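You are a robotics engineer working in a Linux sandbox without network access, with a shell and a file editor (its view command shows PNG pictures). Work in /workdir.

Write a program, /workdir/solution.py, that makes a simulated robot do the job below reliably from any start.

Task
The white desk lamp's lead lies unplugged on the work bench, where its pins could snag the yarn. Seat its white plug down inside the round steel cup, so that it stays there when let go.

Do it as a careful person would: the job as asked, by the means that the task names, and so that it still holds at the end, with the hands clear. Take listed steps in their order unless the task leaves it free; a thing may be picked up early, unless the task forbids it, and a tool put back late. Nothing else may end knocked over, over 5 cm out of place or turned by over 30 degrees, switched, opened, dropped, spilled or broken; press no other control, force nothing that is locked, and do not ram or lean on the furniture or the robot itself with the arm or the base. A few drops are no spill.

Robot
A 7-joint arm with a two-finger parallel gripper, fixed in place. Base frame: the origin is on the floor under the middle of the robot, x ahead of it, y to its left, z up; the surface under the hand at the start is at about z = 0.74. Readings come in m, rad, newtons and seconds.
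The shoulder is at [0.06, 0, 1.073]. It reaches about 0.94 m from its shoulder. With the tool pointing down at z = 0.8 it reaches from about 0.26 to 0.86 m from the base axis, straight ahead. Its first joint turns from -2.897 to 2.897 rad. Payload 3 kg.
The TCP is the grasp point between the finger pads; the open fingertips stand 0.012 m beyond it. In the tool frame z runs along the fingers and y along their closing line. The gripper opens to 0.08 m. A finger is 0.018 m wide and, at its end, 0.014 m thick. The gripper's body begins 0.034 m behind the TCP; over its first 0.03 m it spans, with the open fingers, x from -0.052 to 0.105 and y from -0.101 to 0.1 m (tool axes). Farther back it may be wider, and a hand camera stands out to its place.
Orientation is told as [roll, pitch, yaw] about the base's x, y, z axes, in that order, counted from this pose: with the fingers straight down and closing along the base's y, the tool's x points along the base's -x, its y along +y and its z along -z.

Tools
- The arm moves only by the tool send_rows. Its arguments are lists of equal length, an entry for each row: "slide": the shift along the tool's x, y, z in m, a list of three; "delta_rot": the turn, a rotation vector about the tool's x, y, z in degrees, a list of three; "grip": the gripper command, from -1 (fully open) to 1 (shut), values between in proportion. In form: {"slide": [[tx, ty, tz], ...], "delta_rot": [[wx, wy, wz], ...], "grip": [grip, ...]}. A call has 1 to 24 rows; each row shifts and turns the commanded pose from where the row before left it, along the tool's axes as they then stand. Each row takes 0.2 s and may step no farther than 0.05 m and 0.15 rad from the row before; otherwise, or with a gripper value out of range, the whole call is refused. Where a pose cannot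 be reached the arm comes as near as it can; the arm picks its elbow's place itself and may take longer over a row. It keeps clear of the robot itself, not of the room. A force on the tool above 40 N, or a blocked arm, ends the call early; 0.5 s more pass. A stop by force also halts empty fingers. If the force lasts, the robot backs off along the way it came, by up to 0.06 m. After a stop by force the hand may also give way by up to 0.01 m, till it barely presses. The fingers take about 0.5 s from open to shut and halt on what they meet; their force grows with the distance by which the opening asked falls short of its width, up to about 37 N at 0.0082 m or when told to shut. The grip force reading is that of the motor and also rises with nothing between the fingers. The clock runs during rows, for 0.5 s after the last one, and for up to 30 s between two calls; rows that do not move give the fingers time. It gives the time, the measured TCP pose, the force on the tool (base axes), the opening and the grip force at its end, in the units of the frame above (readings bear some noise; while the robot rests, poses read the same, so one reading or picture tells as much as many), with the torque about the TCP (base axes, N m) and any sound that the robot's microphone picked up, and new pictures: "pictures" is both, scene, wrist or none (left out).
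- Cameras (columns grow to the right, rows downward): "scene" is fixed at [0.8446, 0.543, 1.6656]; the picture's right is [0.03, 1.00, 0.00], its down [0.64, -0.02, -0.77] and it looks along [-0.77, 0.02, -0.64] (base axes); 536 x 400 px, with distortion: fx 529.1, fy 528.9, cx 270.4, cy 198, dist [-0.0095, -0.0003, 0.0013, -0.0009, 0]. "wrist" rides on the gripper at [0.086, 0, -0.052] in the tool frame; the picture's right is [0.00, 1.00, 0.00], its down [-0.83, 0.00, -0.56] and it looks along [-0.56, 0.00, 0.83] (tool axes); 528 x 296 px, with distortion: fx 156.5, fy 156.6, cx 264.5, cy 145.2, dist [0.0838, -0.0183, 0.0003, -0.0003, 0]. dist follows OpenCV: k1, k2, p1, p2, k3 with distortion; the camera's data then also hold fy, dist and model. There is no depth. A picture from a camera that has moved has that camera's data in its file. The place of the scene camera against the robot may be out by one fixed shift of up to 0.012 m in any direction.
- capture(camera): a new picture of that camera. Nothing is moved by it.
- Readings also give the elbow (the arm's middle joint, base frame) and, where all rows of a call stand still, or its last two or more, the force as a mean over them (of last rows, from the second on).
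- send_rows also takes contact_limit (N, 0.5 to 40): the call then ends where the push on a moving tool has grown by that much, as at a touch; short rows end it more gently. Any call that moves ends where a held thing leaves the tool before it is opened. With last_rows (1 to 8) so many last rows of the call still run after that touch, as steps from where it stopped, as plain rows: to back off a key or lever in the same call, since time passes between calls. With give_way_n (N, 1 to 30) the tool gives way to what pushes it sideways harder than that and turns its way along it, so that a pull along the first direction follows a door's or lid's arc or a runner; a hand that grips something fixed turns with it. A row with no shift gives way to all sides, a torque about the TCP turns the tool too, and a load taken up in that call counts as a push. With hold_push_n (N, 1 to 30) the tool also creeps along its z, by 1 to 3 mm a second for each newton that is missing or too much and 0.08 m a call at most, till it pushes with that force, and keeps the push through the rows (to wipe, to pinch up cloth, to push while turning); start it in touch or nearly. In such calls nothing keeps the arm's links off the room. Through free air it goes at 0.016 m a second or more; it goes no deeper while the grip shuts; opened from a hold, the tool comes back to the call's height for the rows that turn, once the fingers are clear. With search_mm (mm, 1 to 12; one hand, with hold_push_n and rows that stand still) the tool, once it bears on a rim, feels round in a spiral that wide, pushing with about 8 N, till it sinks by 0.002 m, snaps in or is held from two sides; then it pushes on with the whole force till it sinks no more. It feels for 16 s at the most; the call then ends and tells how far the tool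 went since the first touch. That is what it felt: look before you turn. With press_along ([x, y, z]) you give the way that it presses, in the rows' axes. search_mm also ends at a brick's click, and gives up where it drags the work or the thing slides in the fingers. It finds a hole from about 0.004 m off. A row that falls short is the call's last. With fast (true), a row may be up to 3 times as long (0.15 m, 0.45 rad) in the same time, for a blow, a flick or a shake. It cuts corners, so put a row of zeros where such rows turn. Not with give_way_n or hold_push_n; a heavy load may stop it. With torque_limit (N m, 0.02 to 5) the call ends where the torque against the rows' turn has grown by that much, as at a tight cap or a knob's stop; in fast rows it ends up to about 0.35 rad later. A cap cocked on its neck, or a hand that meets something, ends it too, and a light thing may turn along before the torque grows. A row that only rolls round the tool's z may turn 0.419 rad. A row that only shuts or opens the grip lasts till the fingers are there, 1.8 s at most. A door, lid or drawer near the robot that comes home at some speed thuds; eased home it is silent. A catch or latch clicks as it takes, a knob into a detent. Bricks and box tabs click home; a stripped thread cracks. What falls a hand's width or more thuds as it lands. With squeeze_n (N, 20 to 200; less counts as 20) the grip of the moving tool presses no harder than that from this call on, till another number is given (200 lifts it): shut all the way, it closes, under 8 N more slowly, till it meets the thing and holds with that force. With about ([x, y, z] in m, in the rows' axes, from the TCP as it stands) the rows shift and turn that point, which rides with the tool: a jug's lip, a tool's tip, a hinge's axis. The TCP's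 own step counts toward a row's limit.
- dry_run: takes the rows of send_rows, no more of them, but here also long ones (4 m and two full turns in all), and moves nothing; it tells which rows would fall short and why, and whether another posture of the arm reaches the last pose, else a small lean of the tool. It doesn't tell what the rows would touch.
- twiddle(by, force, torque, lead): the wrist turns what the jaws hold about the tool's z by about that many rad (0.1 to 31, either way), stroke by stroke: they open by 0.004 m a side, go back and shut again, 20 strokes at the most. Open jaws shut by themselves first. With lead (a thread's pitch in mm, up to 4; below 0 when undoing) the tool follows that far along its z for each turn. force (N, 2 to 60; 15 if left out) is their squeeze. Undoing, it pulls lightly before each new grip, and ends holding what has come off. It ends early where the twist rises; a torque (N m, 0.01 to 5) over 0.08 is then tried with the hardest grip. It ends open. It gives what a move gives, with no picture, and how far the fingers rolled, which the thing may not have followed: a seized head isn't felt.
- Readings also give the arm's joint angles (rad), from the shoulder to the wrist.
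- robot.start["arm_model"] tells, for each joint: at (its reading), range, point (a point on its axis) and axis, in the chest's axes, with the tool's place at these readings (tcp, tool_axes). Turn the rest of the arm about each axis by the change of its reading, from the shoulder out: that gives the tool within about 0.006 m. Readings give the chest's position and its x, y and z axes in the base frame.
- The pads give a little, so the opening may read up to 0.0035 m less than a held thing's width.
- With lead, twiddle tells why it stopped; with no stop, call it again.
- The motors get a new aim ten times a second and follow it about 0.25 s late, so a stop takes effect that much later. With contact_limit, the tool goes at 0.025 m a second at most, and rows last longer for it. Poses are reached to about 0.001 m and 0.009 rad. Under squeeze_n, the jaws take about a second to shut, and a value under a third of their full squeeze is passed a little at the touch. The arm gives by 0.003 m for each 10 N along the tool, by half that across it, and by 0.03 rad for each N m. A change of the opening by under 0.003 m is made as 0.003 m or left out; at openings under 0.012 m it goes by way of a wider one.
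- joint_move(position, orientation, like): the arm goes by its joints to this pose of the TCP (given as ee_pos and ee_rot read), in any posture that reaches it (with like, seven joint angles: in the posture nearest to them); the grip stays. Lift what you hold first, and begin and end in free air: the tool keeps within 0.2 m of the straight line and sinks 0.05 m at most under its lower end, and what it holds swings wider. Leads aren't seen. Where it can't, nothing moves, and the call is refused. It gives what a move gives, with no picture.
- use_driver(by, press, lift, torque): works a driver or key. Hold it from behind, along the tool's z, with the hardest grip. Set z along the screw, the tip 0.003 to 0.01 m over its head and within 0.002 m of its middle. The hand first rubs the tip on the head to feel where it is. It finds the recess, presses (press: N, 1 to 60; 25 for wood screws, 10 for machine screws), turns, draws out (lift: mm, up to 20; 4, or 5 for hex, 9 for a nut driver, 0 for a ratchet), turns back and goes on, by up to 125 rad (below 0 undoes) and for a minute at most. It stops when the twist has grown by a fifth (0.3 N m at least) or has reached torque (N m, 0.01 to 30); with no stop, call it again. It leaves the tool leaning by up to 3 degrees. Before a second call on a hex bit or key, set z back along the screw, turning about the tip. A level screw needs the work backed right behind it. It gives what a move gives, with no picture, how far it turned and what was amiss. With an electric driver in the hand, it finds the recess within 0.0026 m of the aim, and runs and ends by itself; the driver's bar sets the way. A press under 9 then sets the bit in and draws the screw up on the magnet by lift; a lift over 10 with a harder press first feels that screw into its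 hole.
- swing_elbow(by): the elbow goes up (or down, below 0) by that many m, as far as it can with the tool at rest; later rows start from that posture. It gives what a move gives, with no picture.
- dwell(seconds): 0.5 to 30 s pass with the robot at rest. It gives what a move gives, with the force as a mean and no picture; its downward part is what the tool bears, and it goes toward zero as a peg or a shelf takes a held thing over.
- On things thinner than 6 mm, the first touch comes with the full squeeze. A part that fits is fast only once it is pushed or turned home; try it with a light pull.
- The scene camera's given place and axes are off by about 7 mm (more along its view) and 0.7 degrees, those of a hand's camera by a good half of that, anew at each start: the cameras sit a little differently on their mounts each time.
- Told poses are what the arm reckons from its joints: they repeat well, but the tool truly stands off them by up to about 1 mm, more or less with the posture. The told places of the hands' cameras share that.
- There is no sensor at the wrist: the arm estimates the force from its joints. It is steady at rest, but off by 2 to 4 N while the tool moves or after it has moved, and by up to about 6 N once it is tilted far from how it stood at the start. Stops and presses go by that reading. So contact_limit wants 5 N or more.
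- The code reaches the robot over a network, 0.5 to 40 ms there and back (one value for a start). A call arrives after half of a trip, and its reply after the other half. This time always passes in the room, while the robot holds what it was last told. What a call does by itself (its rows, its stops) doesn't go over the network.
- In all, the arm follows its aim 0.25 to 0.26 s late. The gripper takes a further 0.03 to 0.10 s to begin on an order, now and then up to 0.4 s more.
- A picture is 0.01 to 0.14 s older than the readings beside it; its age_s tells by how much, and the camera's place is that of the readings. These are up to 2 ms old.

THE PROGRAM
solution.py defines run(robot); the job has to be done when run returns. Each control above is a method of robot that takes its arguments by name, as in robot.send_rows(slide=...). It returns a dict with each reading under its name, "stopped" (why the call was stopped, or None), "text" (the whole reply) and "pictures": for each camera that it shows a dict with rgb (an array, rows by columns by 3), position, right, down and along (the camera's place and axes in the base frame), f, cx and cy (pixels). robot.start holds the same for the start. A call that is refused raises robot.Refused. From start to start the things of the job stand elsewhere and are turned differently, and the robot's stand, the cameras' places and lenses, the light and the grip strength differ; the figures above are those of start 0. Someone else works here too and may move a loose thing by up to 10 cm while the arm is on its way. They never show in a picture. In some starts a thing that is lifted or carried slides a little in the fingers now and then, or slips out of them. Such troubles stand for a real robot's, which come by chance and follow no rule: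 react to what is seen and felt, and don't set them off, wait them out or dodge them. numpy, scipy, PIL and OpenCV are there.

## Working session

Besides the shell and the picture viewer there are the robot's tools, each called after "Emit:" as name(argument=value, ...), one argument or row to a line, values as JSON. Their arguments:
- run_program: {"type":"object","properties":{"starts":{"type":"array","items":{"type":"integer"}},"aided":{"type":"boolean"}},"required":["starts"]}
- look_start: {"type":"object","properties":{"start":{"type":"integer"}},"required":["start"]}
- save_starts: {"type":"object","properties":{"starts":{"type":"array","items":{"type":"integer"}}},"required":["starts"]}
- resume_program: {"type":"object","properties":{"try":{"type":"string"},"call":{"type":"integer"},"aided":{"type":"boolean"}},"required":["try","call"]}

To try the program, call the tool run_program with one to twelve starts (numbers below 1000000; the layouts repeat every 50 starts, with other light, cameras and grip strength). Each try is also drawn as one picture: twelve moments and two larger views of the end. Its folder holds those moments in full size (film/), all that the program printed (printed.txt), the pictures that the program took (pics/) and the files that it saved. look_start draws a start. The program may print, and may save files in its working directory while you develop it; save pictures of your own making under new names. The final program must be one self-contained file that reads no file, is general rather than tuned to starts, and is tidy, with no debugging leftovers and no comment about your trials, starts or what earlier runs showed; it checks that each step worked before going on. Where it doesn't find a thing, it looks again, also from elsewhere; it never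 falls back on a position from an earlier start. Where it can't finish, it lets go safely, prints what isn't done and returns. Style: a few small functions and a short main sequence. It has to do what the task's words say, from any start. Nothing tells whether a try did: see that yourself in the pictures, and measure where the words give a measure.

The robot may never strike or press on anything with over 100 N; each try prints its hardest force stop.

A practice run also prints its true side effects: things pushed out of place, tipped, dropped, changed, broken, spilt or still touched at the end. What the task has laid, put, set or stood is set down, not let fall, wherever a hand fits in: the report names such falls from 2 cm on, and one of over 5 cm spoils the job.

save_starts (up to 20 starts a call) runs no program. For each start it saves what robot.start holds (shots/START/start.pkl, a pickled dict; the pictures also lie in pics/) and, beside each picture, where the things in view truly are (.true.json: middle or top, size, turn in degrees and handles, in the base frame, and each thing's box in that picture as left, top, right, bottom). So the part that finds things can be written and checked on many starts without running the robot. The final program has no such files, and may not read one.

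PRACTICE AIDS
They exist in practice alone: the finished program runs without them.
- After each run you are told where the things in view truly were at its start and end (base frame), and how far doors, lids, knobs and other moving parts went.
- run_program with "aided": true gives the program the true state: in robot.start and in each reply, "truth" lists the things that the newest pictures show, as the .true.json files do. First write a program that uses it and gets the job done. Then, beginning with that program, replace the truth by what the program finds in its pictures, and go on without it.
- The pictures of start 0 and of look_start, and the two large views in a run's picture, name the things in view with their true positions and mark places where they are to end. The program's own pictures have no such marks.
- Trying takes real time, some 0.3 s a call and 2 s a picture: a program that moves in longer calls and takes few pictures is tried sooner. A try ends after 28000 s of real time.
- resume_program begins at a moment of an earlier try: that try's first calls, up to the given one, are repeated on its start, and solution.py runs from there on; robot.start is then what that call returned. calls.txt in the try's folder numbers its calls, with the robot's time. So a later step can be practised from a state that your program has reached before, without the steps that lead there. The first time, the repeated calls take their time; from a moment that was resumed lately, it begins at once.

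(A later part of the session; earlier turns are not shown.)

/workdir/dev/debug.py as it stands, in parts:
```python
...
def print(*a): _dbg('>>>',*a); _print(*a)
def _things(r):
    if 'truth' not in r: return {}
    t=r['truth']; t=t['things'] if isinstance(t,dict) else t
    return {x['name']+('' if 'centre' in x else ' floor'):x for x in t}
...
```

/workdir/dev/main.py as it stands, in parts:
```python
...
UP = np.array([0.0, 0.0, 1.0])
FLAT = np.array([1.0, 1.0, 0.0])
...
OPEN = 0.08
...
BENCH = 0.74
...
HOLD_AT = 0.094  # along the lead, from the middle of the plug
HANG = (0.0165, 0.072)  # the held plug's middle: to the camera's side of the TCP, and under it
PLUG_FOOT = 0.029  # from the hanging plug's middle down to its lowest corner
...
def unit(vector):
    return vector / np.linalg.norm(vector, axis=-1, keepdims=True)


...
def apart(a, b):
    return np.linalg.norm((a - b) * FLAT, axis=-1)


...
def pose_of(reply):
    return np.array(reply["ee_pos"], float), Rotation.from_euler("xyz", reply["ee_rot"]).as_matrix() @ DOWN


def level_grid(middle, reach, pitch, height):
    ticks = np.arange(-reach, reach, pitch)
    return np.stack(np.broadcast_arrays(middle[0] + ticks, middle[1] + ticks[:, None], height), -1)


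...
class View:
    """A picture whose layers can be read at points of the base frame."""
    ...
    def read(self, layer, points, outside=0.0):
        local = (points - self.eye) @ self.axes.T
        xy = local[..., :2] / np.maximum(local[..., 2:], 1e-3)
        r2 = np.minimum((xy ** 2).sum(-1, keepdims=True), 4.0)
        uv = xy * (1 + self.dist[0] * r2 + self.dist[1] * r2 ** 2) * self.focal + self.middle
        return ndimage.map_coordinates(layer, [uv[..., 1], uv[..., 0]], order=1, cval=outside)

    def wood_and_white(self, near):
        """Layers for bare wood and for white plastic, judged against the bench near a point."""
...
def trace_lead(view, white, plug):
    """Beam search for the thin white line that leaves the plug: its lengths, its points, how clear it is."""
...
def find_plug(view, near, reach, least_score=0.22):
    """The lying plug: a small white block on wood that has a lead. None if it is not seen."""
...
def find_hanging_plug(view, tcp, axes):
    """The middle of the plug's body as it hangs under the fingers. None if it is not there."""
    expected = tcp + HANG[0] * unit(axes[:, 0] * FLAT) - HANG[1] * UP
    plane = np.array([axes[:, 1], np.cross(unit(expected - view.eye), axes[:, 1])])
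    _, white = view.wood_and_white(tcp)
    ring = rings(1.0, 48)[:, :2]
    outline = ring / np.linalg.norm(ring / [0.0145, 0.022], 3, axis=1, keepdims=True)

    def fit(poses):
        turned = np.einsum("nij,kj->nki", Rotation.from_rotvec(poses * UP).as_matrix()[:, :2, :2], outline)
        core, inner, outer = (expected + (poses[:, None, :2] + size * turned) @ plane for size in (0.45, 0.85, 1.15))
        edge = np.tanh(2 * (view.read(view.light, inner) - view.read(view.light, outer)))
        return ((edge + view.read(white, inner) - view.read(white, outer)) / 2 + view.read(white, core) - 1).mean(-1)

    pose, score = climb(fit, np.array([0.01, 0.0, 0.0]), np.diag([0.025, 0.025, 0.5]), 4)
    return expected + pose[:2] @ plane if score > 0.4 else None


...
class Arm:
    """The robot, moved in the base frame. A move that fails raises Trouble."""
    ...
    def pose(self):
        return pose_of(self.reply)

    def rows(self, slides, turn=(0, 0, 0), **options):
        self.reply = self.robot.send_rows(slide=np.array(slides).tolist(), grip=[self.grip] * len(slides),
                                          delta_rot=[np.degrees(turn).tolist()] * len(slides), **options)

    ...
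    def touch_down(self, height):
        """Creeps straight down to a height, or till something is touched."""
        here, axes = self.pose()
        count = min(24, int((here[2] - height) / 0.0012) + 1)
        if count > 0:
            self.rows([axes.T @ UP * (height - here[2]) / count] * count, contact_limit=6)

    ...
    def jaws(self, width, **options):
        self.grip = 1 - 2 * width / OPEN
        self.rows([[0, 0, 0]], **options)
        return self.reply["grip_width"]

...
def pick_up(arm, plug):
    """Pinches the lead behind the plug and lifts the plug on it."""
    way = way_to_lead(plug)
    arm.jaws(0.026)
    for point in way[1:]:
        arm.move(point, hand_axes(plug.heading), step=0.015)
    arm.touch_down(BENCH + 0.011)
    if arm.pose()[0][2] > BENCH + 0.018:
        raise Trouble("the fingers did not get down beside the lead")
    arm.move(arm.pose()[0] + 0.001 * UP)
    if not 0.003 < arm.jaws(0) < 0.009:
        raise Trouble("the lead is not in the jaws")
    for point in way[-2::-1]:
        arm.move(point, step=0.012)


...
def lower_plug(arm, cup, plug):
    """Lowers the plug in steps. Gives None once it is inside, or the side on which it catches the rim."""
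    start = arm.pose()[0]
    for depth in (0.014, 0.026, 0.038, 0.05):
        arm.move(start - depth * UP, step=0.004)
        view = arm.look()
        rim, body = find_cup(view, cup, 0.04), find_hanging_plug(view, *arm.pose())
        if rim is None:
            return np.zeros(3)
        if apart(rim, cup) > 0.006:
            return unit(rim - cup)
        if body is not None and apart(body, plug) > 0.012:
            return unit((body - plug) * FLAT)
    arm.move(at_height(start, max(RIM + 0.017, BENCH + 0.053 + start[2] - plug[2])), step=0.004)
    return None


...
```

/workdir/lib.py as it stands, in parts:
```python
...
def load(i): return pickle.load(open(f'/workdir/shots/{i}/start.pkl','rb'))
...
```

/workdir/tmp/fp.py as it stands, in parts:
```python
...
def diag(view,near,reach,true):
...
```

View /workdir/tmp/v.png

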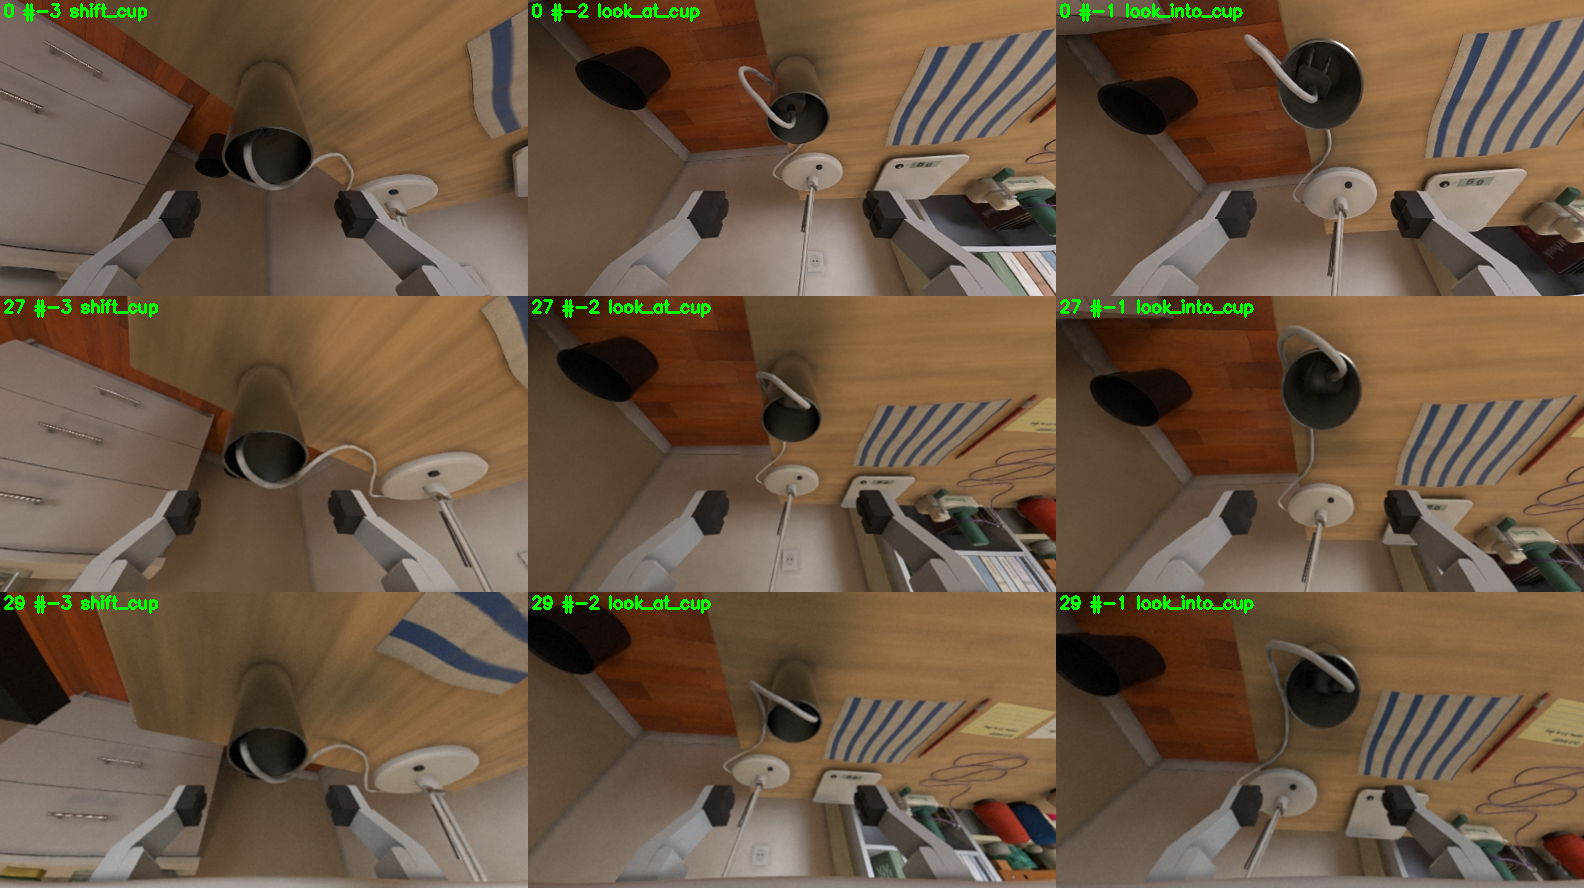

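View /workdir/runs/023_start0/film.png

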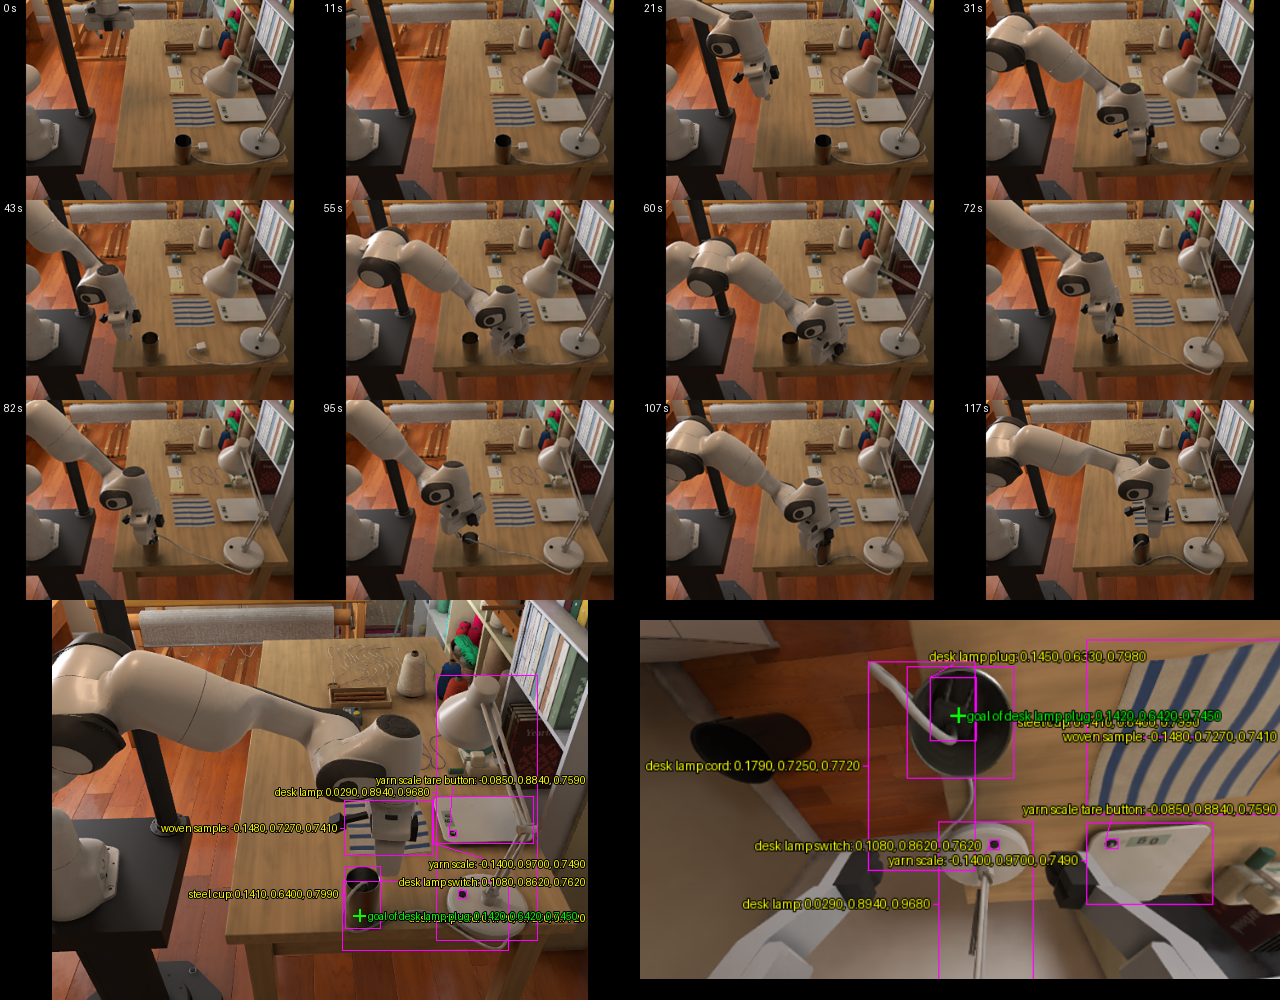

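```bash
cd /workdir && cat runs/023_start7/dbg.txt | cut -c1-150 | sed -n 5,50p; cat > tmp/hang.py <<'E'
import sys,glob,pickle; sys.path[:0]=['/workdir/dev']
import numpy as np
from main import *
np.set_printoptions(precision=1,suppress=True)
for pat in sys.argv[1:]:
  for f in sorted(glob.glob(f'/workdir/runs/{pat}*/log.pkl')):
    L=pickle.load(open(f,'rb')); lo=[e for e in L if e['tag']=='lower_plug']
    if not lo or 'desk lamp plug' not in lo[0]['truth']: print(f[14:-8],'-'); continue
    e=lo[0]; tcp,ax=pose_of(e); B=np.column_stack([unit(ax[:,0]*FLAT),ax[:,1],UP]); p=e['truth']['desk lamp plug']; c=e['truth']['steel cup']
    end=L[-1]['truth']
    print(f[14:-8].ljust(14),'hang',(np.array(p['centre'])-tcp)@B*1000,'tilt',p['tilt'],'vs cup',((np.array(p['centre'])-c['centre'])@B*1000)[:2],'w',e['grip_width'],'lower looks',len(lo),'tilts',[x['truth'].get('steel cup',{}).get('tilt') for x in lo],'end',end.get('desk lamp plug',{}).get('foot_top_z'),end.get('steel cup',{}).get('tilt'))
E
python3 tmp/hang.py 021 023
```

```text
#2 survey t=6.0 tcp [0.1066, 0.4578, 1.08] plug [0.16, 0.834, 0.761] 15 cup [0.067 0.629 0.798] 0
     find_cup err mm [-0.2  1. ]
     find_plug err mm [-1.5  3.8  5. ]
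#3 look_at_plug t=9.6 tcp [0.1848, 0.709, 0.9545] plug [0.16, 0.834, 0.761] 15 cup [0.067 0.629 0.798] 0
     find_plug err mm [-0.9  2.5  5. ]
     find_cup None
    ! touch_down pick_up t 18.3 [0.1981, 0.7919, 0.758] F [1.2, -1.2, 3.3] w 0.0259 stopped in row 10: the force on the tool changed by as much as was
#4 aim_plug t=29.1 tcp [0.0753, 0.6448, 0.9802] plug [0.068, 0.634, 0.901] 85 cup [0.067 0.629 0.798] 0
     find_hanging_plug err mm [-10.4  -0.7   5.4]
     find_cup err mm [-0.9  0.4]
#5 aim_plug t=30.9 tcp [0.0831, 0.6414, 0.9779] plug [0.075, 0.632, 0.899] 85 cup [0.067 0.629 0.798] 0
     find_hanging_plug err mm [-10.5  -1.1   5.4]
     find_cup err mm [-0.9  0.1]
#6 aim_plug t=32.8 tcp [0.0845, 0.6385, 0.9643] plug [0.075, 0.63, 0.886] 83 cup [0.067 0.629 0.798] 0
     find_hanging_plug err mm [-10.5  -0.8   5. ]
     find_cup err mm [-0.4  0.6]
#7 lower_plug t=35.7 tcp [0.0868, 0.6398, 0.9473] plug [0.076, 0.631, 0.869] 82 cup [0.067 0.629 0.798] 0
     find_cup err mm [-0.4 -0.1]
     find_hanging_plug err mm [-9.5 -0.3  5. ]
#8 lower_plug t=37.9 tcp [0.0856, 0.6391, 0.9353] plug [0.073, 0.636, 0.859] 79 cup [0.065 0.632 0.799] 3
     find_cup err mm [-1.3  4.1]
     find_hanging_plug err mm [-8.9 -0.2  6.4]
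#9 aim_plug t=40.1 tcp [0.0859, 0.6391, 0.9722] plug [0.078, 0.629, 0.893] 85 cup [0.067 0.629 0.798] 0
     find_hanging_plug err mm [-10.3  -1.1   5.4]
     find_cup err mm [-0.6  0.3]
#10 aim_plug t=41.7 tcp [0.0862, 0.6377, 0.9778] plug [0.078, 0.628, 0.899] 84 cup [0.067 0.629 0.798] 0
     find_hanging_plug err mm [-10.4  -1.2   5. ]
     find_cup err mm [-0.8  0.3]
#11 aim_plug t=43.7 tcp [0.0859, 0.6371, 0.9643] plug [0.076, 0.628, 0.886] 83 cup [0.067 0.629 0.798] 0
     find_hanging_plug err mm [-10.4  -0.5   4.7]
     find_cup err mm [-0.6  0.6]
#12 lower_plug t=46.6 tcp [0.0883, 0.6362, 0.9473] plug [0.078, 0.628, 0.869] 82 cup [0.067 0.629 0.798] 0
     find_cup err mm [-0.4 -0.2]
     find_hanging_plug err mm [-10.4  -1.    4.8]
#13 lower_plug t=48.7 tcp [0.088, 0.6354, 0.935] plug [0.077, 0.627, 0.857] 82 cup [0.067 0.629 0.798] 0
     find_cup err mm [-0.5  0.3]
     find_hanging_plug err mm [-10.1   0.6   5.3]
#14 lower_plug t=50.7 tcp [0.0883, 0.6352, 0.9231] plug [0.075, 0.628, 0.845] 79 cup [0.067 0.629 0.798] 0
     find_cup err mm [-1.1  0.4]
     find_hanging_plug err mm [-9.6  1.5  6.1]
#15 lower_plug t=52.9 tcp [0.0875, 0.6354, 0.911] plug [0.074, 0.628, 0.833] 80 cup [0.067 0.629 0.798] 0
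     find_cup err mm [-0.6  1.2]
     find_hanging_plug err mm [-5.7  6.2 10.3]
#16 look_into_cup t=61.0 tcp [0.0667, 0.67, 0.9406] plug [0.074, 0.628, 0.792] 84 cup [0.067 0.629 0.798] 0
     find_cup err mm [-0.6  0.4]
     way out 37
021_start10    hang [ 14.1   6.4 -71.9] tilt 81 vs cup [-2.4 -7.7] w 0.0046 lower looks 4 tilts [0, 0, 0, 0] end [0.764, 0.82] 0
021_start11    hang [ 16.2   8.1 -73.3] tilt 81 vs cup [-3.9 -8.8] w 0.0048 lower looks 4 tilts [0, 0, 0, 0] end [0.764, 0.82] 0
021_start14    hang [ 15.   13.3 -70.5] tilt 77 vs cup [-1.3 -9.5] w 0.0052 lower looks 4 tilts [0, 0, 0, 0] end [0.881, 0.938] 0
021_start17    hang [ 15.4   7.1 -75.7] tilt 81 vs cup [-4.  -7.1] w 0.0049 lower looks 4 tilts [0, 0, 0, 0] end [0.763, 0.819] 0
021_start3     hang [ 15.5   5.1 -70.7] tilt 82 vs cup [-0.8 -8.5] w 0.005 lower looks 4 tilts [0, 0, 0, 0] end [0.765, 0.82] 0
021_start7 -
021_start8     hang [ 16.4   6.8 -71.4] tilt 81 vs cup [-1.3 -8.8] w 0.0048 lower looks 4 tilts [0, 0, 0, 0] end [0.771, 0.829] 0
021_start9     hang [ 16.8   7.4 -72.1] tilt 80 vs cup [-1.9 -6.2] w 0.0046 lower looks 4 tilts [0, 0, 0, 0] end [0.765, 0.82] 0
023_start0     hang [ 18.2   6.6 -73. ] tilt 81 vs cup [-1.9 -9.6] w 0.0046 lower looks 4 tilts [0, 0, 0, 0] end [0.777, 0.82] 2
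023_start14    hang [ 14.6   7.1 -73.2] tilt 81 vs cup [-1.9 -8.1] w 0.0048 lower looks 4 tilts [0, 0, 0, 0] end [0.764, 0.82] 0
023_start15    hang [ 15.5   5.5 -72.2] tilt 82 vs cup [-2.  -7.3] w 0.0051 lower looks 4 tilts [0, 0, 0, 0] end [0.755, 0.81] 0
023_start27    hang [ 16.1  13.9 -69.3] tilt 77 vs cup [ 0.7 -8.7] w 0.0052 lower looks 4 tilts [0, 0, 0, 0] end [0.769, 0.83] 0
023_start29    hang [ 16.1  13.5 -70.8] tilt 78 vs cup [-1.  -9.2] w 0.0052 lower looks 4 tilts [0, 0, 0, 0] end [0.768, 0.829] 0
023_start7     hang [ 13.1   5.2 -78.3] tilt 82 vs cup [-6.3 -7. ] w 0.0043 lower looks 6 tilts [0, 3, 0, 0, 0, 0] end [0.765, 0.819] 0
```

```bash
cd /workdir && sed -n 5,14p runs/023_start7/calls.txt && cat > dev/exp3.py <<'E'

def run(robot):
    arm=Arm(robot); arm.grip=1-2*0.026/OPEN
    def show(t):
        r=arm.reply; print(t,r['ee_pos'],r['wrist_force'],r['joint angles'],str(r.get('stopped'))[:40],_things(r).get('desk lamp',{}).get('centre'))
    show('start')
    arm.touch_down(BENCH+0.011); show('1')
    arm.rows([[0,0,0]],pictures='both'); show('pic')
    arm.touch_down(BENCH+0.011); show('2')
    arm.touch_down(BENCH+0.011); show('3')
    arm.rows([[0,0,0]],pictures='both'); show('pic')
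E
cat dev/main.py dev/debug.py dev/exp3.py > solution.py
```

```text
5 8.9 s send_rows
6 9.6 s send_rows
7 10.8 s send_rows
8 13.0 s send_rows
9 14.3 s send_rows
10 15.6 s send_rows
11 18.3 s send_rows
12 19.0 s send_rows
13 19.9 s send_rows
14 21.4 s send_rows
```

Emit:
resume_program(
  try="023_start7",
  call=10,
  aided=true,
)

```text
start 7: the program ran to its end; ended at 23 s after 5 calls; force stops 0; side effects: bench lamp plug is still touched; picture: runs/024_start7/film.png
truly, at the start (base frame, m): desk lamp plug middle [0.16, 0.834, 0.761], turned 2.0 degrees; steel cup top [0.067, 0.629, 0.744], turned -5.0 degrees; steel cup middle [0.067, 0.629, 0.798], turned -5.0 degrees
truly, at the end (base frame, m): desk lamp plug middle [0.156, 0.837, 0.76], turned 8.0 degrees; steel cup top [0.067, 0.629, 0.744], turned -5.0 degrees; desk lamp cord middle [0.207, 0.991, 0.745]; steel cup middle [0.067, 0.629, 0.798], turned -5.0 degrees; desk lamp middle [0.12, 1.001, 0.968], turned 0.0 degrees; desk lamp switch middle [0.167, 1.073, 0.762], slid to -0.0 (shut 0.0, open 0.002); woven sample middle [-0.098, 0.827, 0.741], its own corners [[-0.206, 0.721, 0.742], [0.011, 0.726, 0.741], [0.007, 0.926, 0.741], [-0.21, 0.921, 0.741]], 100% lying open; yarn scale tare button middle [-0.035, 0.984, 0.759], slid to -0.0 (shut 0.0, open 0.002); yarn scale middle [-0.09, 1.07, 0.749], turned 0.0 degrees; tool drawer middle [-0.182, 0.636, 0.626], slid to 0.0 (shut 0.0, open 0.3); pencil middle [-0.235, 0.8, 0.744], turned 88.0 degrees
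truly, parts that move: yarn scale tare button slides from 0 (shut) to 2 (open) mm: -0 at the start, -0 to -0 on the way, -0 at the end; desk lamp switch slides from 0 (shut) to 2 (open) mm: -0 at the start, -0 to -0 on the way, -0 at the end; tool drawer slides from 0 (shut) to 300 (open) mm: 0 at the start, 0 to 0 on the way, 0 at the end
start [0.1969, 0.7906, 0.7621] [0.9, -0.6, 2.7] [1.342, 1.192, 0.122, 1.021, -0.33, 0.777, 0.817] None [0.12, 1.001, 0.968]
1 [0.1981, 0.792, 0.7579] [1.2, -1.2, 3.3] [1.342, 1.206, 0.124, 1.009, -0.328, 0.768, 0.815] stopped in row 10: the force on the tool [0.12, 1.001, 0.968]
pic [0.1979, 0.7905, 0.7573] [1.2, -0.4, 3.8] [1.342, 1.201, 0.122, 1.021, -0.33, 0.763, 0.819] None [0.12, 1.001, 0.968]
2 [0.1976, 0.7915, 0.7578] [1.6, -1.2, 2.7] [1.34, 1.201, 0.122, 1.019, -0.33, 0.761, 0.815] stopped in row 6: the force on the tool  [0.12, 1.001, 0.968]
3 [0.1974, 0.7916, 0.7571] [1.1, -1.0, 2.1] [1.339, 1.201, 0.126, 1.023, -0.328, 0.756, 0.81] stopped in row 6: the force on the tool  [0.12, 1.001, 0.968]
pic [0.197, 0.7912, 0.7575] [1.6, -0.8, 2.2] [1.342, 1.203, 0.122, 1.016, -0.33, 0.768, 0.812] None [0.12, 1.001, 0.968]
```

```bash
cd /workdir && python3 - <<'E'
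import cv2,glob,numpy as np
w=sorted(glob.glob('/workdir/runs/024_start7/pics/*wrist.png'))[-1]; s=sorted(glob.glob('/workdir/runs/024_start7/pics/*scene.png'))[-1]
A=cv2.imread(w)[96:296,130:430]; B=cv2.imread(s)
import pickle,sys
sys.path.insert(0,'dev'); from main import *
from lib import proj
e=pickle.load(open('runs/023_start7/log.pkl','rb'))[3]
v=View(e['pictures']['wrist'],pose_of(e)[1]@e['mount']); p=find_plug(v,np.array([0.16,0.834,0.76]),0.1); print(p)
g=level_grid(np.array([0.18,0.82,0]),0.1,0.0004,BENCH+0.005)[::-1]
rgb=e['pictures']['wrist']['rgb'].astype(np.float32)
T=np.stack([v.read(rgb[...,k],g) for k in (2,1,0)],-1).astype(np.uint8).copy()
_,lead,_=trace_lead(v,v.wood_and_white(p.middle)[1],p.middle)
for q in lead: cv2.circle(T,(int((q[0]-0.08)/0.0004),int((0.92-q[1])/0.0004)),2,(0,0,255),-1)
q=p.hold; cv2.circle(T,(int((q[0]-0.08)/0.0004),int((0.92-q[1])/0.0004)),5,(0,255,0),1)
cv2.imwrite('/workdir/tmp/v.png',np.hstack([cv2.resize(A,(750,500),interpolation=cv2.INTER_CUBIC),T[:500,:500]]))
E
```

```text
Plug(middle=array([0.1587, 0.8367, 0.766 ]), hold=array([0.197 , 0.7894, 0.7435]), heading=array([-0.7002, -0.7093,  0.0817]), lamp=array([0.2886, 1.0192, 0.7435]))
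```

View /workdir/tmp/v.png

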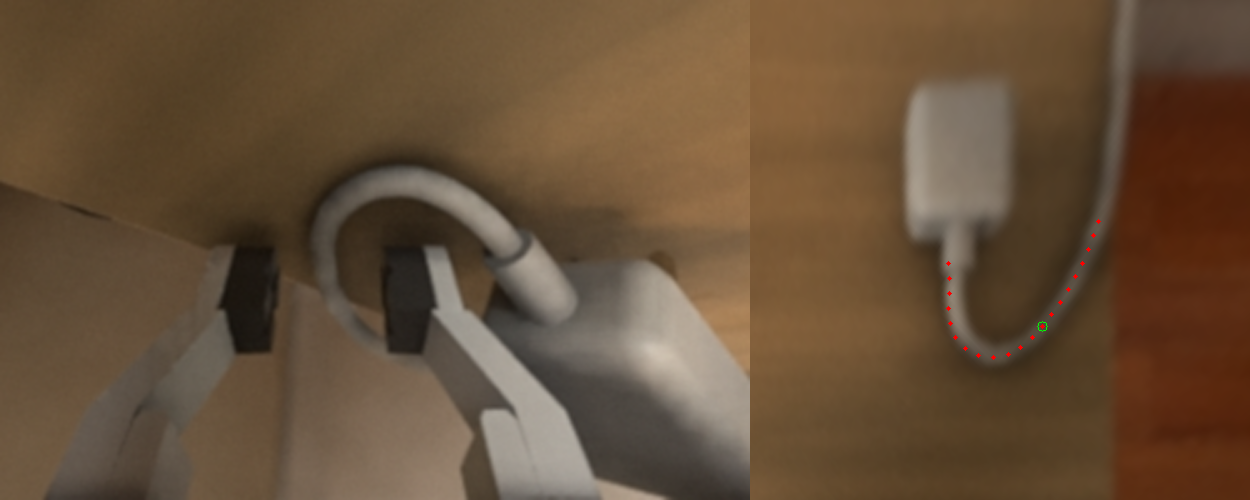

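```bash
cd /workdir && python3 - <<'E'
s=open('dev/main.py').read()
def rep(a,b):
    global s
    assert s.count(a)==1,(s.count(a),a)
    s=s.replace(a,b)
rep('''    arm.jaws(0.026)
''','''    arm.jaws(0.024)
''')
rep('''    arm.touch_down(BENCH + 0.011)
''','''    arm.touch_down(BENCH + 0.011)
    arm.jaws(0.014)  # a wide finger may have come to rest on the plug
    arm.touch_down(BENCH + 0.012)
''')
rep('''    expected = tcp + HANG[0] * unit(axes[:, 0] * FLAT) - HANG[1] * UP
''','''    ahead = unit(axes[:, 0] * FLAT)
    expected = tcp + HANG[0] * ahead - HANG[1] * UP
''')
rep('''    return expected + pose[:2] @ plane if score > 0.4 else None
''','''    ray = expected + pose[:2] @ plane - view.eye
    return view.eye + ray * ((expected - view.eye) @ ahead) / (ray @ ahead) if score > 0.4 else None
''')
rep("apart(body, plug) > 0.012","apart(body, plug) > 0.009")
rep("HANG = (0.0165, 0.072)","HANG = (0.016, 0.072)")
open('dev/main.py','w').write(s)
E
cat > tmp/hg3.py <<'E'
import sys,glob,pickle; sys.path[:0]=['/workdir/dev']
import numpy as np
from main import *
np.set_printoptions(precision=1,suppress=True)
for f in sorted(glob.glob('/workdir/runs/02[13]*/log.pkl')):
    L=pickle.load(open(f,'rb')); o=[]
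    es=[e for e in L if e['tag']=='aim_plug']
    for e in es[:1]+es[-1:]+[e for e in L if e['tag']=='lower_plug'][-1:]:
        tcp,ax=pose_of(e); B=np.column_stack([unit(ax[:,0]*FLAT),ax[:,1],UP])
        p=find_hanging_plug(View(e['pictures']['wrist'],ax@e['mount']),tcp,ax)
        o.append(None if p is None else (p-e['truth']['desk lamp plug']['centre'])@B*1000)
    print(f[14:-8].ljust(13),*o)
E
python3 tmp/hg3.py
```

```text
021_start10   [ 2.3  8.  -4.2] [ 2.3  9.1 -3.9] [1.5 9.5 4.3]
021_start11   [ 0.2  8.5 -4.6] [-0.1  9.3 -2.6] [-1.   8.9  5.3]
021_start14   [ 0.2  9.9 -2.5] [ 1.  10.4 -2.1] [0.8 9.7 6.5]
021_start17   [-0.1  8.7 -2.2] [ 0.4  9.5 -1.2] [-0.3  8.8 12. ]
021_start3    [ 0.3  8.7 -4.1] [ 0.2  9.1 -4.3] [0.9 8.9 5.1]
021_start7   
021_start8    [ 0.1  7.9 -4.2] [ 0.   9.3 -4.5] [-0.3 10.   7.2]
021_start9    [-1.2  8.5 -3.6] [-0.3  8.3 -3.7] [-1.   9.3  5.4]
023_start0    [-1.5  9.6 -6. ] [-1.5 10.  -4.2] [-3.  10.4  3. ]
023_start14   [ 0.6  9.8 -3.3] [ 1.4  9.3 -1.8] [2.  9.4 6.4]
023_start15   [-0.1  8.6 -2.9] [-0.1  9.2 -1.4] [-0.3  8.3  7.2]
023_start27   [-0.7  9.2 -4.1] [-0.5  8.7 -3.3] [-0.4  7.3  5. ]
023_start29   [-0.9  9.2 -4. ] [-0.4  8.6 -3.9] [-0.4  8.3  5.6]
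023_start7    [3.  8.4 2.1] [3.1 9.  1.2] [ 2.8  7.4 16.4]
```

```bash
cd /workdir && cat dev/main.py dev/debug.py > solution.py && python3 -c "import solution"
```

```text
(no output)
```

Emit:
run_program(
  starts=[57,2,5,20,16,19,21,23,25,24],
  aided=true,
)

```text
start 57: the program ran to its end; ended at 51 s after 39 calls; force stops 0; side effects: none; picture: runs/025_start57/film.png
truly, at the start (base frame, m): desk lamp plug middle [0.16, 0.834, 0.761], turned 2.0 degrees; steel cup top [0.067, 0.629, 0.744], turned -5.0 degrees
truly, at the end (base frame, m): desk lamp plug middle [0.074, 0.627, 0.791], turned 62.0 degrees; steel cup top [0.067, 0.629, 0.744], turned -5.0 degrees; steel cup middle [0.067, 0.629, 0.798], turned -5.0 degrees; desk lamp cord middle [0.158, 0.793, 0.782]; woven sample middle [-0.098, 0.827, 0.741], its own corners [[-0.206, 0.721, 0.742], [0.011, 0.726, 0.741], [0.007, 0.926, 0.741], [-0.21, 0.921, 0.741]], 100% lying open; desk lamp switch middle [0.15, 0.952, 0.762], slid to -0.0 (shut 0.0, open 0.002); desk lamp middle [0.076, 0.996, 0.968], turned -88.0 degrees; yarn scale tare button middle [-0.035, 0.984, 0.759], slid to -0.0 (shut 0.0, open 0.002); pencil middle [-0.235, 0.8, 0.744], turned 88.0 degrees
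truly, parts that move: yarn scale tare button slides from 0 (shut) to 2 (open) mm: -0 at the start, -0 to -0 on the way, -0 at the end; desk lamp switch slides from 0 (shut) to 2 (open) mm: -0 at the start, -0 to -0 on the way, -0 at the end
The plug is seated in the cup.

start 2: the program ran to its end; ended at 106 s after 74 calls; force stops 0; side effects: none; picture: runs/025_start2/film.png
truly, at the start (base frame, m): desk lamp plug middle [0.11, 0.834, 0.761], turned 2.0 degrees; steel cup middle [0.148, 0.725, 0.798], turned -165.0 degrees
truly, at the end (base frame, m): desk lamp plug middle [0.154, 0.725, 0.797], turned 97.0 degrees; steel cup middle [0.147, 0.724, 0.798], turned -163.0 degrees; desk lamp cord middle [0.139, 0.849, 0.782]; desk lamp middle [0.027, 0.995, 0.968], turned -85.0 degrees; desk lamp switch middle [0.103, 0.955, 0.762], slid to -0.0 (shut 0.0, open 0.002); woven sample middle [-0.148, 0.827, 0.741], its own corners [[-0.256, 0.721, 0.742], [-0.039, 0.726, 0.741], [-0.043, 0.926, 0.741], [-0.26, 0.921, 0.741]], 100% lying open; yarn scale tare button middle [-0.085, 0.984, 0.759], slid to -0.0 (shut 0.0, open 0.002)
truly, parts that move: yarn scale tare button slides from 0 (shut) to 2 (open) mm: -0 at the start, -0 to -0 on the way, -0 at the end; desk lamp switch slides from 0 (shut) to 2 (open) mm: -0 at the start, -0 to -0 on the way, -0 at the end
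The plug is seated in the cup.

start 5: the program ran to its end; ended at 181 s after 122 calls; force stops 0; side effects: none; picture: runs/025_start5/film.png
truly, at the start (base frame, m): desk lamp plug middle [0.11, 0.784, 0.761], turned 2.0 degrees; steel cup top [0.115, 0.661, 0.744], turned 4.0 degrees
truly, at the end (base frame, m): desk lamp plug middle [0.11, 0.784, 0.761], turned 2.0 degrees; steel cup top [0.115, 0.661, 0.744], turned 4.0 degrees; steel cup middle [0.115, 0.661, 0.798], turned 4.0 degrees
Trouble: the plug is not seen
Trouble: the plug is not seen
Trouble: the plug is not seen
Trouble: the plug is not seen
Trouble: the plug is not seen
Trouble: the plug is not seen
Trouble: the plug is not seen
Trouble: the plug is not seen
Not done: the plug is not seen to be in the cup.

start 20: the program ran to its end; ended at 49 s after 39 calls; force stops 0; side effects: none; picture: runs/025_start20/film.png
truly, at the start (base frame, m): desk lamp plug middle [0.11, 0.784, 0.761], turned 2.0 degrees; steel cup top [0.113, 0.568, 0.744], turned 88.0 degrees
truly, at the end (base frame, m): desk lamp plug middle [0.12, 0.568, 0.793], turned 75.0 degrees; steel cup top [0.113, 0.568, 0.744], turned 88.0 degrees; steel cup middle [0.113, 0.568, 0.798], turned 88.0 degrees; desk lamp cord middle [0.161, 0.749, 0.783]; desk lamp switch middle [0.113, 0.915, 0.762], slid to -0.0 (shut 0.0, open 0.002); desk lamp middle [0.034, 0.95, 0.968], turned -81.0 degrees; woven sample middle [-0.148, 0.777, 0.741], its own corners [[-0.256, 0.671, 0.742], [-0.039, 0.676, 0.741], [-0.043, 0.876, 0.741], [-0.26, 0.871, 0.741]], 100% lying open; yarn scale tare button middle [-0.085, 0.934, 0.759], slid to -0.0 (shut 0.0, open 0.002)
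truly, parts that move: yarn scale tare button slides from 0 (shut) to 2 (open) mm: -0 at the start, -0 to -0 on the way, -0 at the end; desk lamp switch slides from 0 (shut) to 2 (open) mm: -0 at the start, -0 to -0 on the way, -0 at the end
The plug is seated in the cup.

start 16: the program ran to its end; ended at 51 s after 39 calls; force stops 0; side effects: none; picture: runs/025_start16/film.png
truly, at the start (base frame, m): desk lamp plug middle [0.597, 0.513, 0.761], turned -43.0 degrees; steel cup top [0.365, 0.492, 0.744], turned -43.0 degrees; steel cup middle [0.365, 0.492, 0.798], turned -43.0 degrees
truly, at the end (base frame, m): desk lamp plug middle [0.368, 0.485, 0.793], turned 14.0 degrees; steel cup top [0.365, 0.491, 0.744], turned -46.0 degrees; steel cup middle [0.365, 0.491, 0.798], turned -46.0 degrees; desk lamp cord middle [0.554, 0.52, 0.782]; woven sample middle [0.409, 0.69, 0.741], its own corners [[0.258, 0.691, 0.742], [0.415, 0.542, 0.741], [0.554, 0.686, 0.741], [0.396, 0.835, 0.741]], 100% lying open; pencil middle [0.293, 0.767, 0.744], turned 43.0 degrees; desk lamp middle [0.65, 0.69, 0.968], turned -135.0 degrees; desk lamp switch middle [0.668, 0.606, 0.762], slid to -0.0 (shut 0.0, open 0.002); yarn scale tare button middle [0.565, 0.756, 0.759], slid to -0.0 (shut 0.0, open 0.002); old warp slip middle [0.205, 0.806, 0.74], its own corners [[0.135, 0.83, 0.74], [0.216, 0.733, 0.74], [0.275, 0.782, 0.74], [0.193, 0.879, 0.74]], 100% lying open; yarn scale middle [0.587, 0.856, 0.749], turned -45.0 degrees
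truly, parts that move: yarn scale tare button slides from 0 (shut) to 2 (open) mm: -0 at the start, -0 to -0 on the way, -0 at the end; desk lamp switch slides from 0 (shut) to 2 (open) mm: -0 at the start, -0 to -0 on the way, -0 at the end
The plug is seated in the cup.

start 19: the program ran to its end; ended at 55 s after 39 calls; force stops 0; side effects: none; picture: runs/025_start19/film.png
truly, at the start (base frame, m): desk lamp plug middle [0.597, 0.442, 0.761], turned -43.0 degrees; steel cup middle [0.253, 0.407, 0.798], turned 101.0 degrees
truly, at the end (base frame, m): desk lamp plug middle [0.256, 0.401, 0.792], turned 12.0 degrees; steel cup middle [0.253, 0.407, 0.798], turned 101.0 degrees; desk lamp cord middle [0.442, 0.431, 0.783]; woven sample middle [0.409, 0.619, 0.741], its own corners [[0.258, 0.62, 0.742], [0.415, 0.471, 0.741], [0.554, 0.615, 0.741], [0.396, 0.765, 0.741]], 100% lying open; pencil middle [0.293, 0.697, 0.744], turned 43.0 degrees; tool drawer middle [0.215, 0.544, 0.626], slid to 0.0 (shut 0.0, open 0.3); old warp slip middle [0.205, 0.735, 0.74], its own corners [[0.135, 0.76, 0.74], [0.216, 0.662, 0.74], [0.275, 0.711, 0.74], [0.193, 0.809, 0.74]], 100% lying open; desk lamp switch middle [0.626, 0.547, 0.762], slid to -0.0 (shut 0.0, open 0.002); yarn scale tare button middle [0.565, 0.685, 0.759], slid to -0.0 (shut 0.0, open 0.002); desk lamp middle [0.666, 0.623, 0.968], turned -175.0 degrees
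truly, parts that move: yarn scale tare button slides from 0 (shut) to 2 (open) mm: -0 at the start, -0 to -0 on the way, -0 at the end; desk lamp switch slides from 0 (shut) to 2 (open) mm: -0 at the start, -0 to -0 on the way, -0 at the end; tool drawer slides from 0 (shut) to 300 (open) mm: 0 at the start, 0 to 0 on the way, 0 at the end
The plug is seated in the cup.

start 21: the program ran to its end; ended at 54 s after 39 calls; force stops 0; side effects: none; picture: runs/025_start21/film.png
truly, at the start (base frame, m): desk lamp plug middle [0.597, 0.512, 0.761], turned -43.0 degrees; steel cup top [0.304, 0.516, 0.744], turned -94.0 degrees; steel cup middle [0.304, 0.516, 0.798], turned -94.0 degrees
truly, at the end (base frame, m): desk lamp plug middle [0.307, 0.51, 0.792], turned 13.0 degrees; steel cup middle [0.304, 0.516, 0.798], turned -95.0 degrees; desk lamp cord middle [0.497, 0.526, 0.782]; woven sample middle [0.41, 0.69, 0.741], its own corners [[0.258, 0.691, 0.742], [0.415, 0.542, 0.741], [0.554, 0.685, 0.741], [0.397, 0.835, 0.741]], 100% lying open; pencil middle [0.293, 0.767, 0.744], turned 43.0 degrees; old warp slip middle [0.205, 0.806, 0.74], its own corners [[0.135, 0.83, 0.74], [0.217, 0.733, 0.74], [0.275, 0.782, 0.74], [0.193, 0.879, 0.74]], 100% lying open; yarn scale tare button middle [0.565, 0.756, 0.759], slid to -0.0 (shut 0.0, open 0.002); desk lamp switch middle [0.64, 0.606, 0.762], slid to -0.0 (shut 0.0, open 0.002); desk lamp middle [0.65, 0.691, 0.968], turned -154.0 degrees; yarn scale middle [0.587, 0.856, 0.749], turned -45.0 degrees
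truly, parts that move: yarn scale tare button slides from 0 (shut) to 2 (open) mm: -0 at the start, -0 to -0 on the way, -0 at the end; desk lamp switch slides from 0 (shut) to 2 (open) mm: -0 at the start, -0 to -0 on the way, -0 at the end
The plug is seated in the cup.

start 23: the program ran to its end; ended at 57 s after 40 calls; force stops 0; side effects: none; picture: runs/025_start23/film.png
truly, at the start (base frame, m): desk lamp plug middle [0.668, 0.442, 0.761], turned -43.0 degrees; steel cup top [0.322, 0.53, 0.744], turned -180.0 degrees; steel cup middle [0.322, 0.53, 0.798], turned -180.0 degrees
truly, at the end (base frame, m): desk lamp plug middle [0.324, 0.524, 0.792], turned 6.0 degrees; steel cup top [0.323, 0.53, 0.744], turned -180.0 degrees; steel cup middle [0.323, 0.53, 0.798], turned -180.0 degrees; pencil middle [0.364, 0.697, 0.744], turned 43.0 degrees; desk lamp cord middle [0.51, 0.502, 0.783]; woven sample middle [0.48, 0.619, 0.741], its own corners [[0.329, 0.62, 0.742], [0.486, 0.471, 0.741], [0.625, 0.615, 0.741], [0.467, 0.764, 0.741]], 100% lying open; old warp slip middle [0.276, 0.735, 0.74], its own corners [[0.206, 0.76, 0.74], [0.287, 0.662, 0.74], [0.346, 0.711, 0.74], [0.264, 0.808, 0.74]], 100% lying open; tool drawer middle [0.286, 0.544, 0.626], slid to 0.0 (shut 0.0, open 0.3); yarn scale tare button middle [0.636, 0.685, 0.759], slid to -0.0 (shut 0.0, open 0.002); warp card middle [0.17, 0.834, 0.74], turned -41.0 degrees; desk lamp switch middle [0.692, 0.55, 0.762], slid to -0.0 (shut 0.0, open 0.002); desk lamp middle [0.742, 0.62, 0.968], turned 178.0 degrees; ball winder crank middle [0.51, 0.913, 0.769], turned to -0.0 degrees (shut 0.0, open 360.0); yarn scale middle [0.658, 0.785, 0.749], turned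 -45.0 degrees; leftover yarn middle [0.372, 0.96, 0.757]
truly, parts that move: yarn scale tare button slides from 0 (shut) to 2 (open) mm: -0 at the start, -0 to -0 on the way, -0 at the end; desk lamp switch slides from 0 (shut) to 2 (open) mm: -0 at the start, -0 to -0 on the way, -0 at the end; tool drawer slides from 0 (shut) to 300 (open) mm: 0 at the start, 0 to 0 on the way, 0 at the end; ball winder crank turns from 0 (shut) to 360 (open) degrees: -0 at the start, -0 to -0 on the way, -0 at the end
The plug is seated in the cup.

start 25: the program ran to its end; ended at 56 s after 41 calls; force stops 0; side effects: none; picture: runs/025_start25/film.png
truly, at the start (base frame, m): desk lamp plug middle [0.668, 0.442, 0.761], turned -43.0 degrees; steel cup top [0.372, 0.509, 0.744], turned 129.0 degrees; steel cup middle [0.372, 0.509, 0.798], turned 129.0 degrees
truly, at the end (base frame, m): desk lamp plug middle [0.374, 0.503, 0.793], turned 5.0 degrees; steel cup top [0.372, 0.509, 0.744], turned 128.0 degrees; steel cup middle [0.372, 0.509, 0.798], turned 128.0 degrees; woven sample middle [0.48, 0.619, 0.741], its own corners [[0.329, 0.62, 0.742], [0.486, 0.471, 0.741], [0.625, 0.615, 0.741], [0.467, 0.764, 0.741]], 100% lying open; desk lamp cord middle [0.563, 0.49, 0.782]; pencil middle [0.364, 0.697, 0.744], turned 43.0 degrees; old warp slip middle [0.276, 0.735, 0.74], its own corners [[0.206, 0.76, 0.74], [0.287, 0.662, 0.74], [0.346, 0.711, 0.74], [0.264, 0.808, 0.74]], 100% lying open; tool drawer middle [0.286, 0.544, 0.626], slid to 0.0 (shut 0.0, open 0.3); yarn scale tare button middle [0.636, 0.685, 0.759], slid to -0.0 (shut 0.0, open 0.002); desk lamp middle [0.717, 0.628, 0.968], turned -156.0 degrees; desk lamp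 switch middle [0.703, 0.544, 0.762], slid to -0.0 (shut 0.0, open 0.002); yarn scale middle [0.658, 0.785, 0.749], turned -45.0 degrees; warp card middle [0.17, 0.834, 0.74], turned -41.0 degrees; ball winder crank middle [0.51, 0.913, 0.769], turned to -0.0 degrees (shut 0.0, open 360.0)
truly, parts that move: yarn scale tare button slides from 0 (shut) to 2 (open) mm: -0 at the start, -0 to -0 on the way, -0 at the end; desk lamp switch slides from 0 (shut) to 2 (open) mm: -0 at the start, -0 to -0 on the way, -0 at the end; tool drawer slides from 0 (shut) to 300 (open) mm: 0 at the start, 0 to 0 on the way, 0 at the end; ball winder crank turns from 0 (shut) to 360 (open) degrees: -0 at the start, -0 to -0 on the way, -0 at the end
The plug is seated in the cup.

start 24: the program ran to its end; ended at 55 s after 41 calls; force stops 0; side effects: none; picture: runs/025_start24/film.png
truly, at the start (base frame, m): desk lamp plug middle [0.16, 0.834, 0.761], turned 2.0 degrees; steel cup middle [0.085, 0.493, 0.798], turned -47.0 degrees
truly, at the end (base frame, m): desk lamp plug middle [0.092, 0.493, 0.793], turned 71.0 degrees; steel cup middle [0.085, 0.493, 0.798], turned -47.0 degrees; desk lamp cord middle [0.144, 0.676, 0.783]; woven sample middle [-0.098, 0.827, 0.741], its own corners [[-0.206, 0.721, 0.742], [0.011, 0.726, 0.741], [0.007, 0.926, 0.741], [-0.21, 0.921, 0.741]], 100% lying open; tool drawer middle [-0.182, 0.636, 0.626], slid to 0.0 (shut 0.0, open 0.3); desk lamp switch middle [0.12, 0.936, 0.762], slid to -0.0 (shut 0.0, open 0.002)
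truly, parts that move: yarn scale tare button slides from 0 (shut) to 2 (open) mm: -0 at the start, -0 to -0 on the way, -0 at the end; desk lamp switch slides from 0 (shut) to 2 (open) mm: -0 at the start, -0 to -0 on the way, -0 at the end; tool drawer slides from 0 (shut) to 300 (open) mm: 0 at the start, 0 to 0 on the way, 0 at the end
The plug is seated in the cup.
```

```bash
cd /workdir; python3 tmp/hang.py 025; head -14 runs/025_start5/dbg.txt | cut -c1-120; python3 - <<'E'
import pickle,cv2,numpy as np,sys
sys.path[:0]=['dev','tmp']; from main import *; from fp import diag,V
L=pickle.load(open('runs/025_start5/log.pkl','rb')); t=np.array([0.11,0.784,0.761]); ims=[]
for e in L[:1]+L[2:12]:
    for cam in e['pictures']:
        if cam=='wrist' and e['tag']=='start': continue
        v=V(e) if cam=='wrist' else View(e['pictures'][cam])
        print(e['tag'],cam,*diag(v,t,0.4,t))
        g=level_grid(t-[0,0.04,0],0.16,0.001,BENCH+0.02)[::-1]; rgb=e['pictures'][cam]['rgb'].astype(np.float32)
        if cam=='wrist' or len(ims)==0: ims.append(np.stack([v.read(rgb[...,k],g) for k in (2,1,0)],-1).astype(np.uint8)[:320,:320])
cv2.imwrite('tmp/v.png',np.vstack([np.hstack(ims[:3]),np.hstack(ims[3:6])]))
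E
```

```text
025_start16    hang [ 16.2   5.4 -71.1] tilt 82 vs cup [ 0.  -7.9] w 0.0052 lower looks 4 tilts [0, 0, 0, 0] end [0.766, 0.82] 0
025_start19    hang [ 16.7  13.3 -69.8] tilt 77 vs cup [-0.1 -6.8] w 0.0053 lower looks 4 tilts [0, 0, 0, 0] end [0.762, 0.821] 0
025_start2     hang [ 15.6   7.2 -72. ] tilt 80 vs cup [-0.8 -7.5] w 0.0053 lower looks 4 tilts [0, 0, 0, 0] end [0.766, 0.828] 0
025_start20    hang [ 17.3  13.5 -70.2] tilt 76 vs cup [ 0.2 -9.8] w 0.0049 lower looks 4 tilts [0, 0, 0, 0] end [0.763, 0.823] 0
025_start21    hang [ 16.7   7.1 -71.7] tilt 81 vs cup [ 0.5 -8.2] w 0.005 lower looks 4 tilts [0, 0, 0, 0] end [0.765, 0.82] 0
025_start23    hang [ 17.1  11.9 -70.4] tilt 78 vs cup [-0.7 -7.2] w 0.0053 lower looks 4 tilts [0, 0, 0, 0] end [0.763, 0.822] 0
025_start24    hang [ 18.   12.4 -70. ] tilt 77 vs cup [ 0.8 -8.7] w 0.0053 lower looks 4 tilts [0, 0, 0, 0] end [0.763, 0.822] 0
025_start25    hang [ 18.1   6.  -72.6] tilt 81 vs cup [ 0.4 -7.8] w 0.0046 lower looks 4 tilts [0, 0, 0, 0] end [0.765, 0.82] 0
025_start5 -
025_start57    hang [ 16.1  12.3 -72.4] tilt 79 vs cup [-0.9 -7.6] w 0.0051 lower looks 4 tilts [0, 0, 0, 0] end [0.762, 0.819] 0
#0 start t=0.0 tcp [0.2869, 0.2813, 1.155] plug [0.11, 0.784, 0.761] 15 cup [0.115 0.661 0.744] None
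     find_cup None
     find_plug None
#1 get_ready t=3.7 tcp [0.327, 0.375, 1.08] plug [0.11, 0.784, 0.761] 15 cup [0.115 0.661 0.744] None
#2 survey t=5.3 tcp [0.3277, 0.374, 1.08] plug [0.11, 0.784, 0.761] 15 cup [0.115 0.661 0.744] None
     find_cup None
     find_plug None
#3 survey t=6.4 tcp [0.3277, 0.374, 1.08] plug [0.11, 0.784, 0.761] 15 cup [0.115 0.661 0.744] None
     find_plug None
#4 survey t=9.1 tcp [0.4513, 0.2409, 1.0804] plug [0.11, 0.784, 0.761] 15 cup [0.115 0.661 0.744] None
     find_cup None
     find_plug None
#5 survey t=10.2 tcp [0.4512, 0.241, 1.0804] plug [0.11, 0.784, 0.761] 15 cup [0.115 0.661 0.744] None
     find_plug None
start scene ['TRUE a=0.0023 bare=0.78 clear=0.63'] 1.0
survey wrist [] 0.5163264
survey scene ['TRUE a=0.0023 bare=0.78 clear=0.62'] 1.0
survey wrist ['false a=0.0023 bare=0.57 clear=0.28'] 0.9184227
survey scene ['TRUE a=0.0024 bare=0.80 clear=0.61'] 1.0
survey wrist [] 0.0
survey scene ['TRUE a=0.0023 bare=0.78 clear=0.61'] 0.99985766
survey wrist ['false a=0.0025 bare=0.57 clear=0.25'] 0.89358747
survey scene ['TRUE a=0.0024 bare=0.79 clear=0.60'] 1.0
survey wrist [] 0.0
survey scene ['TRUE a=0.0024 bare=0.80 clear=0.62'] 1.0
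```

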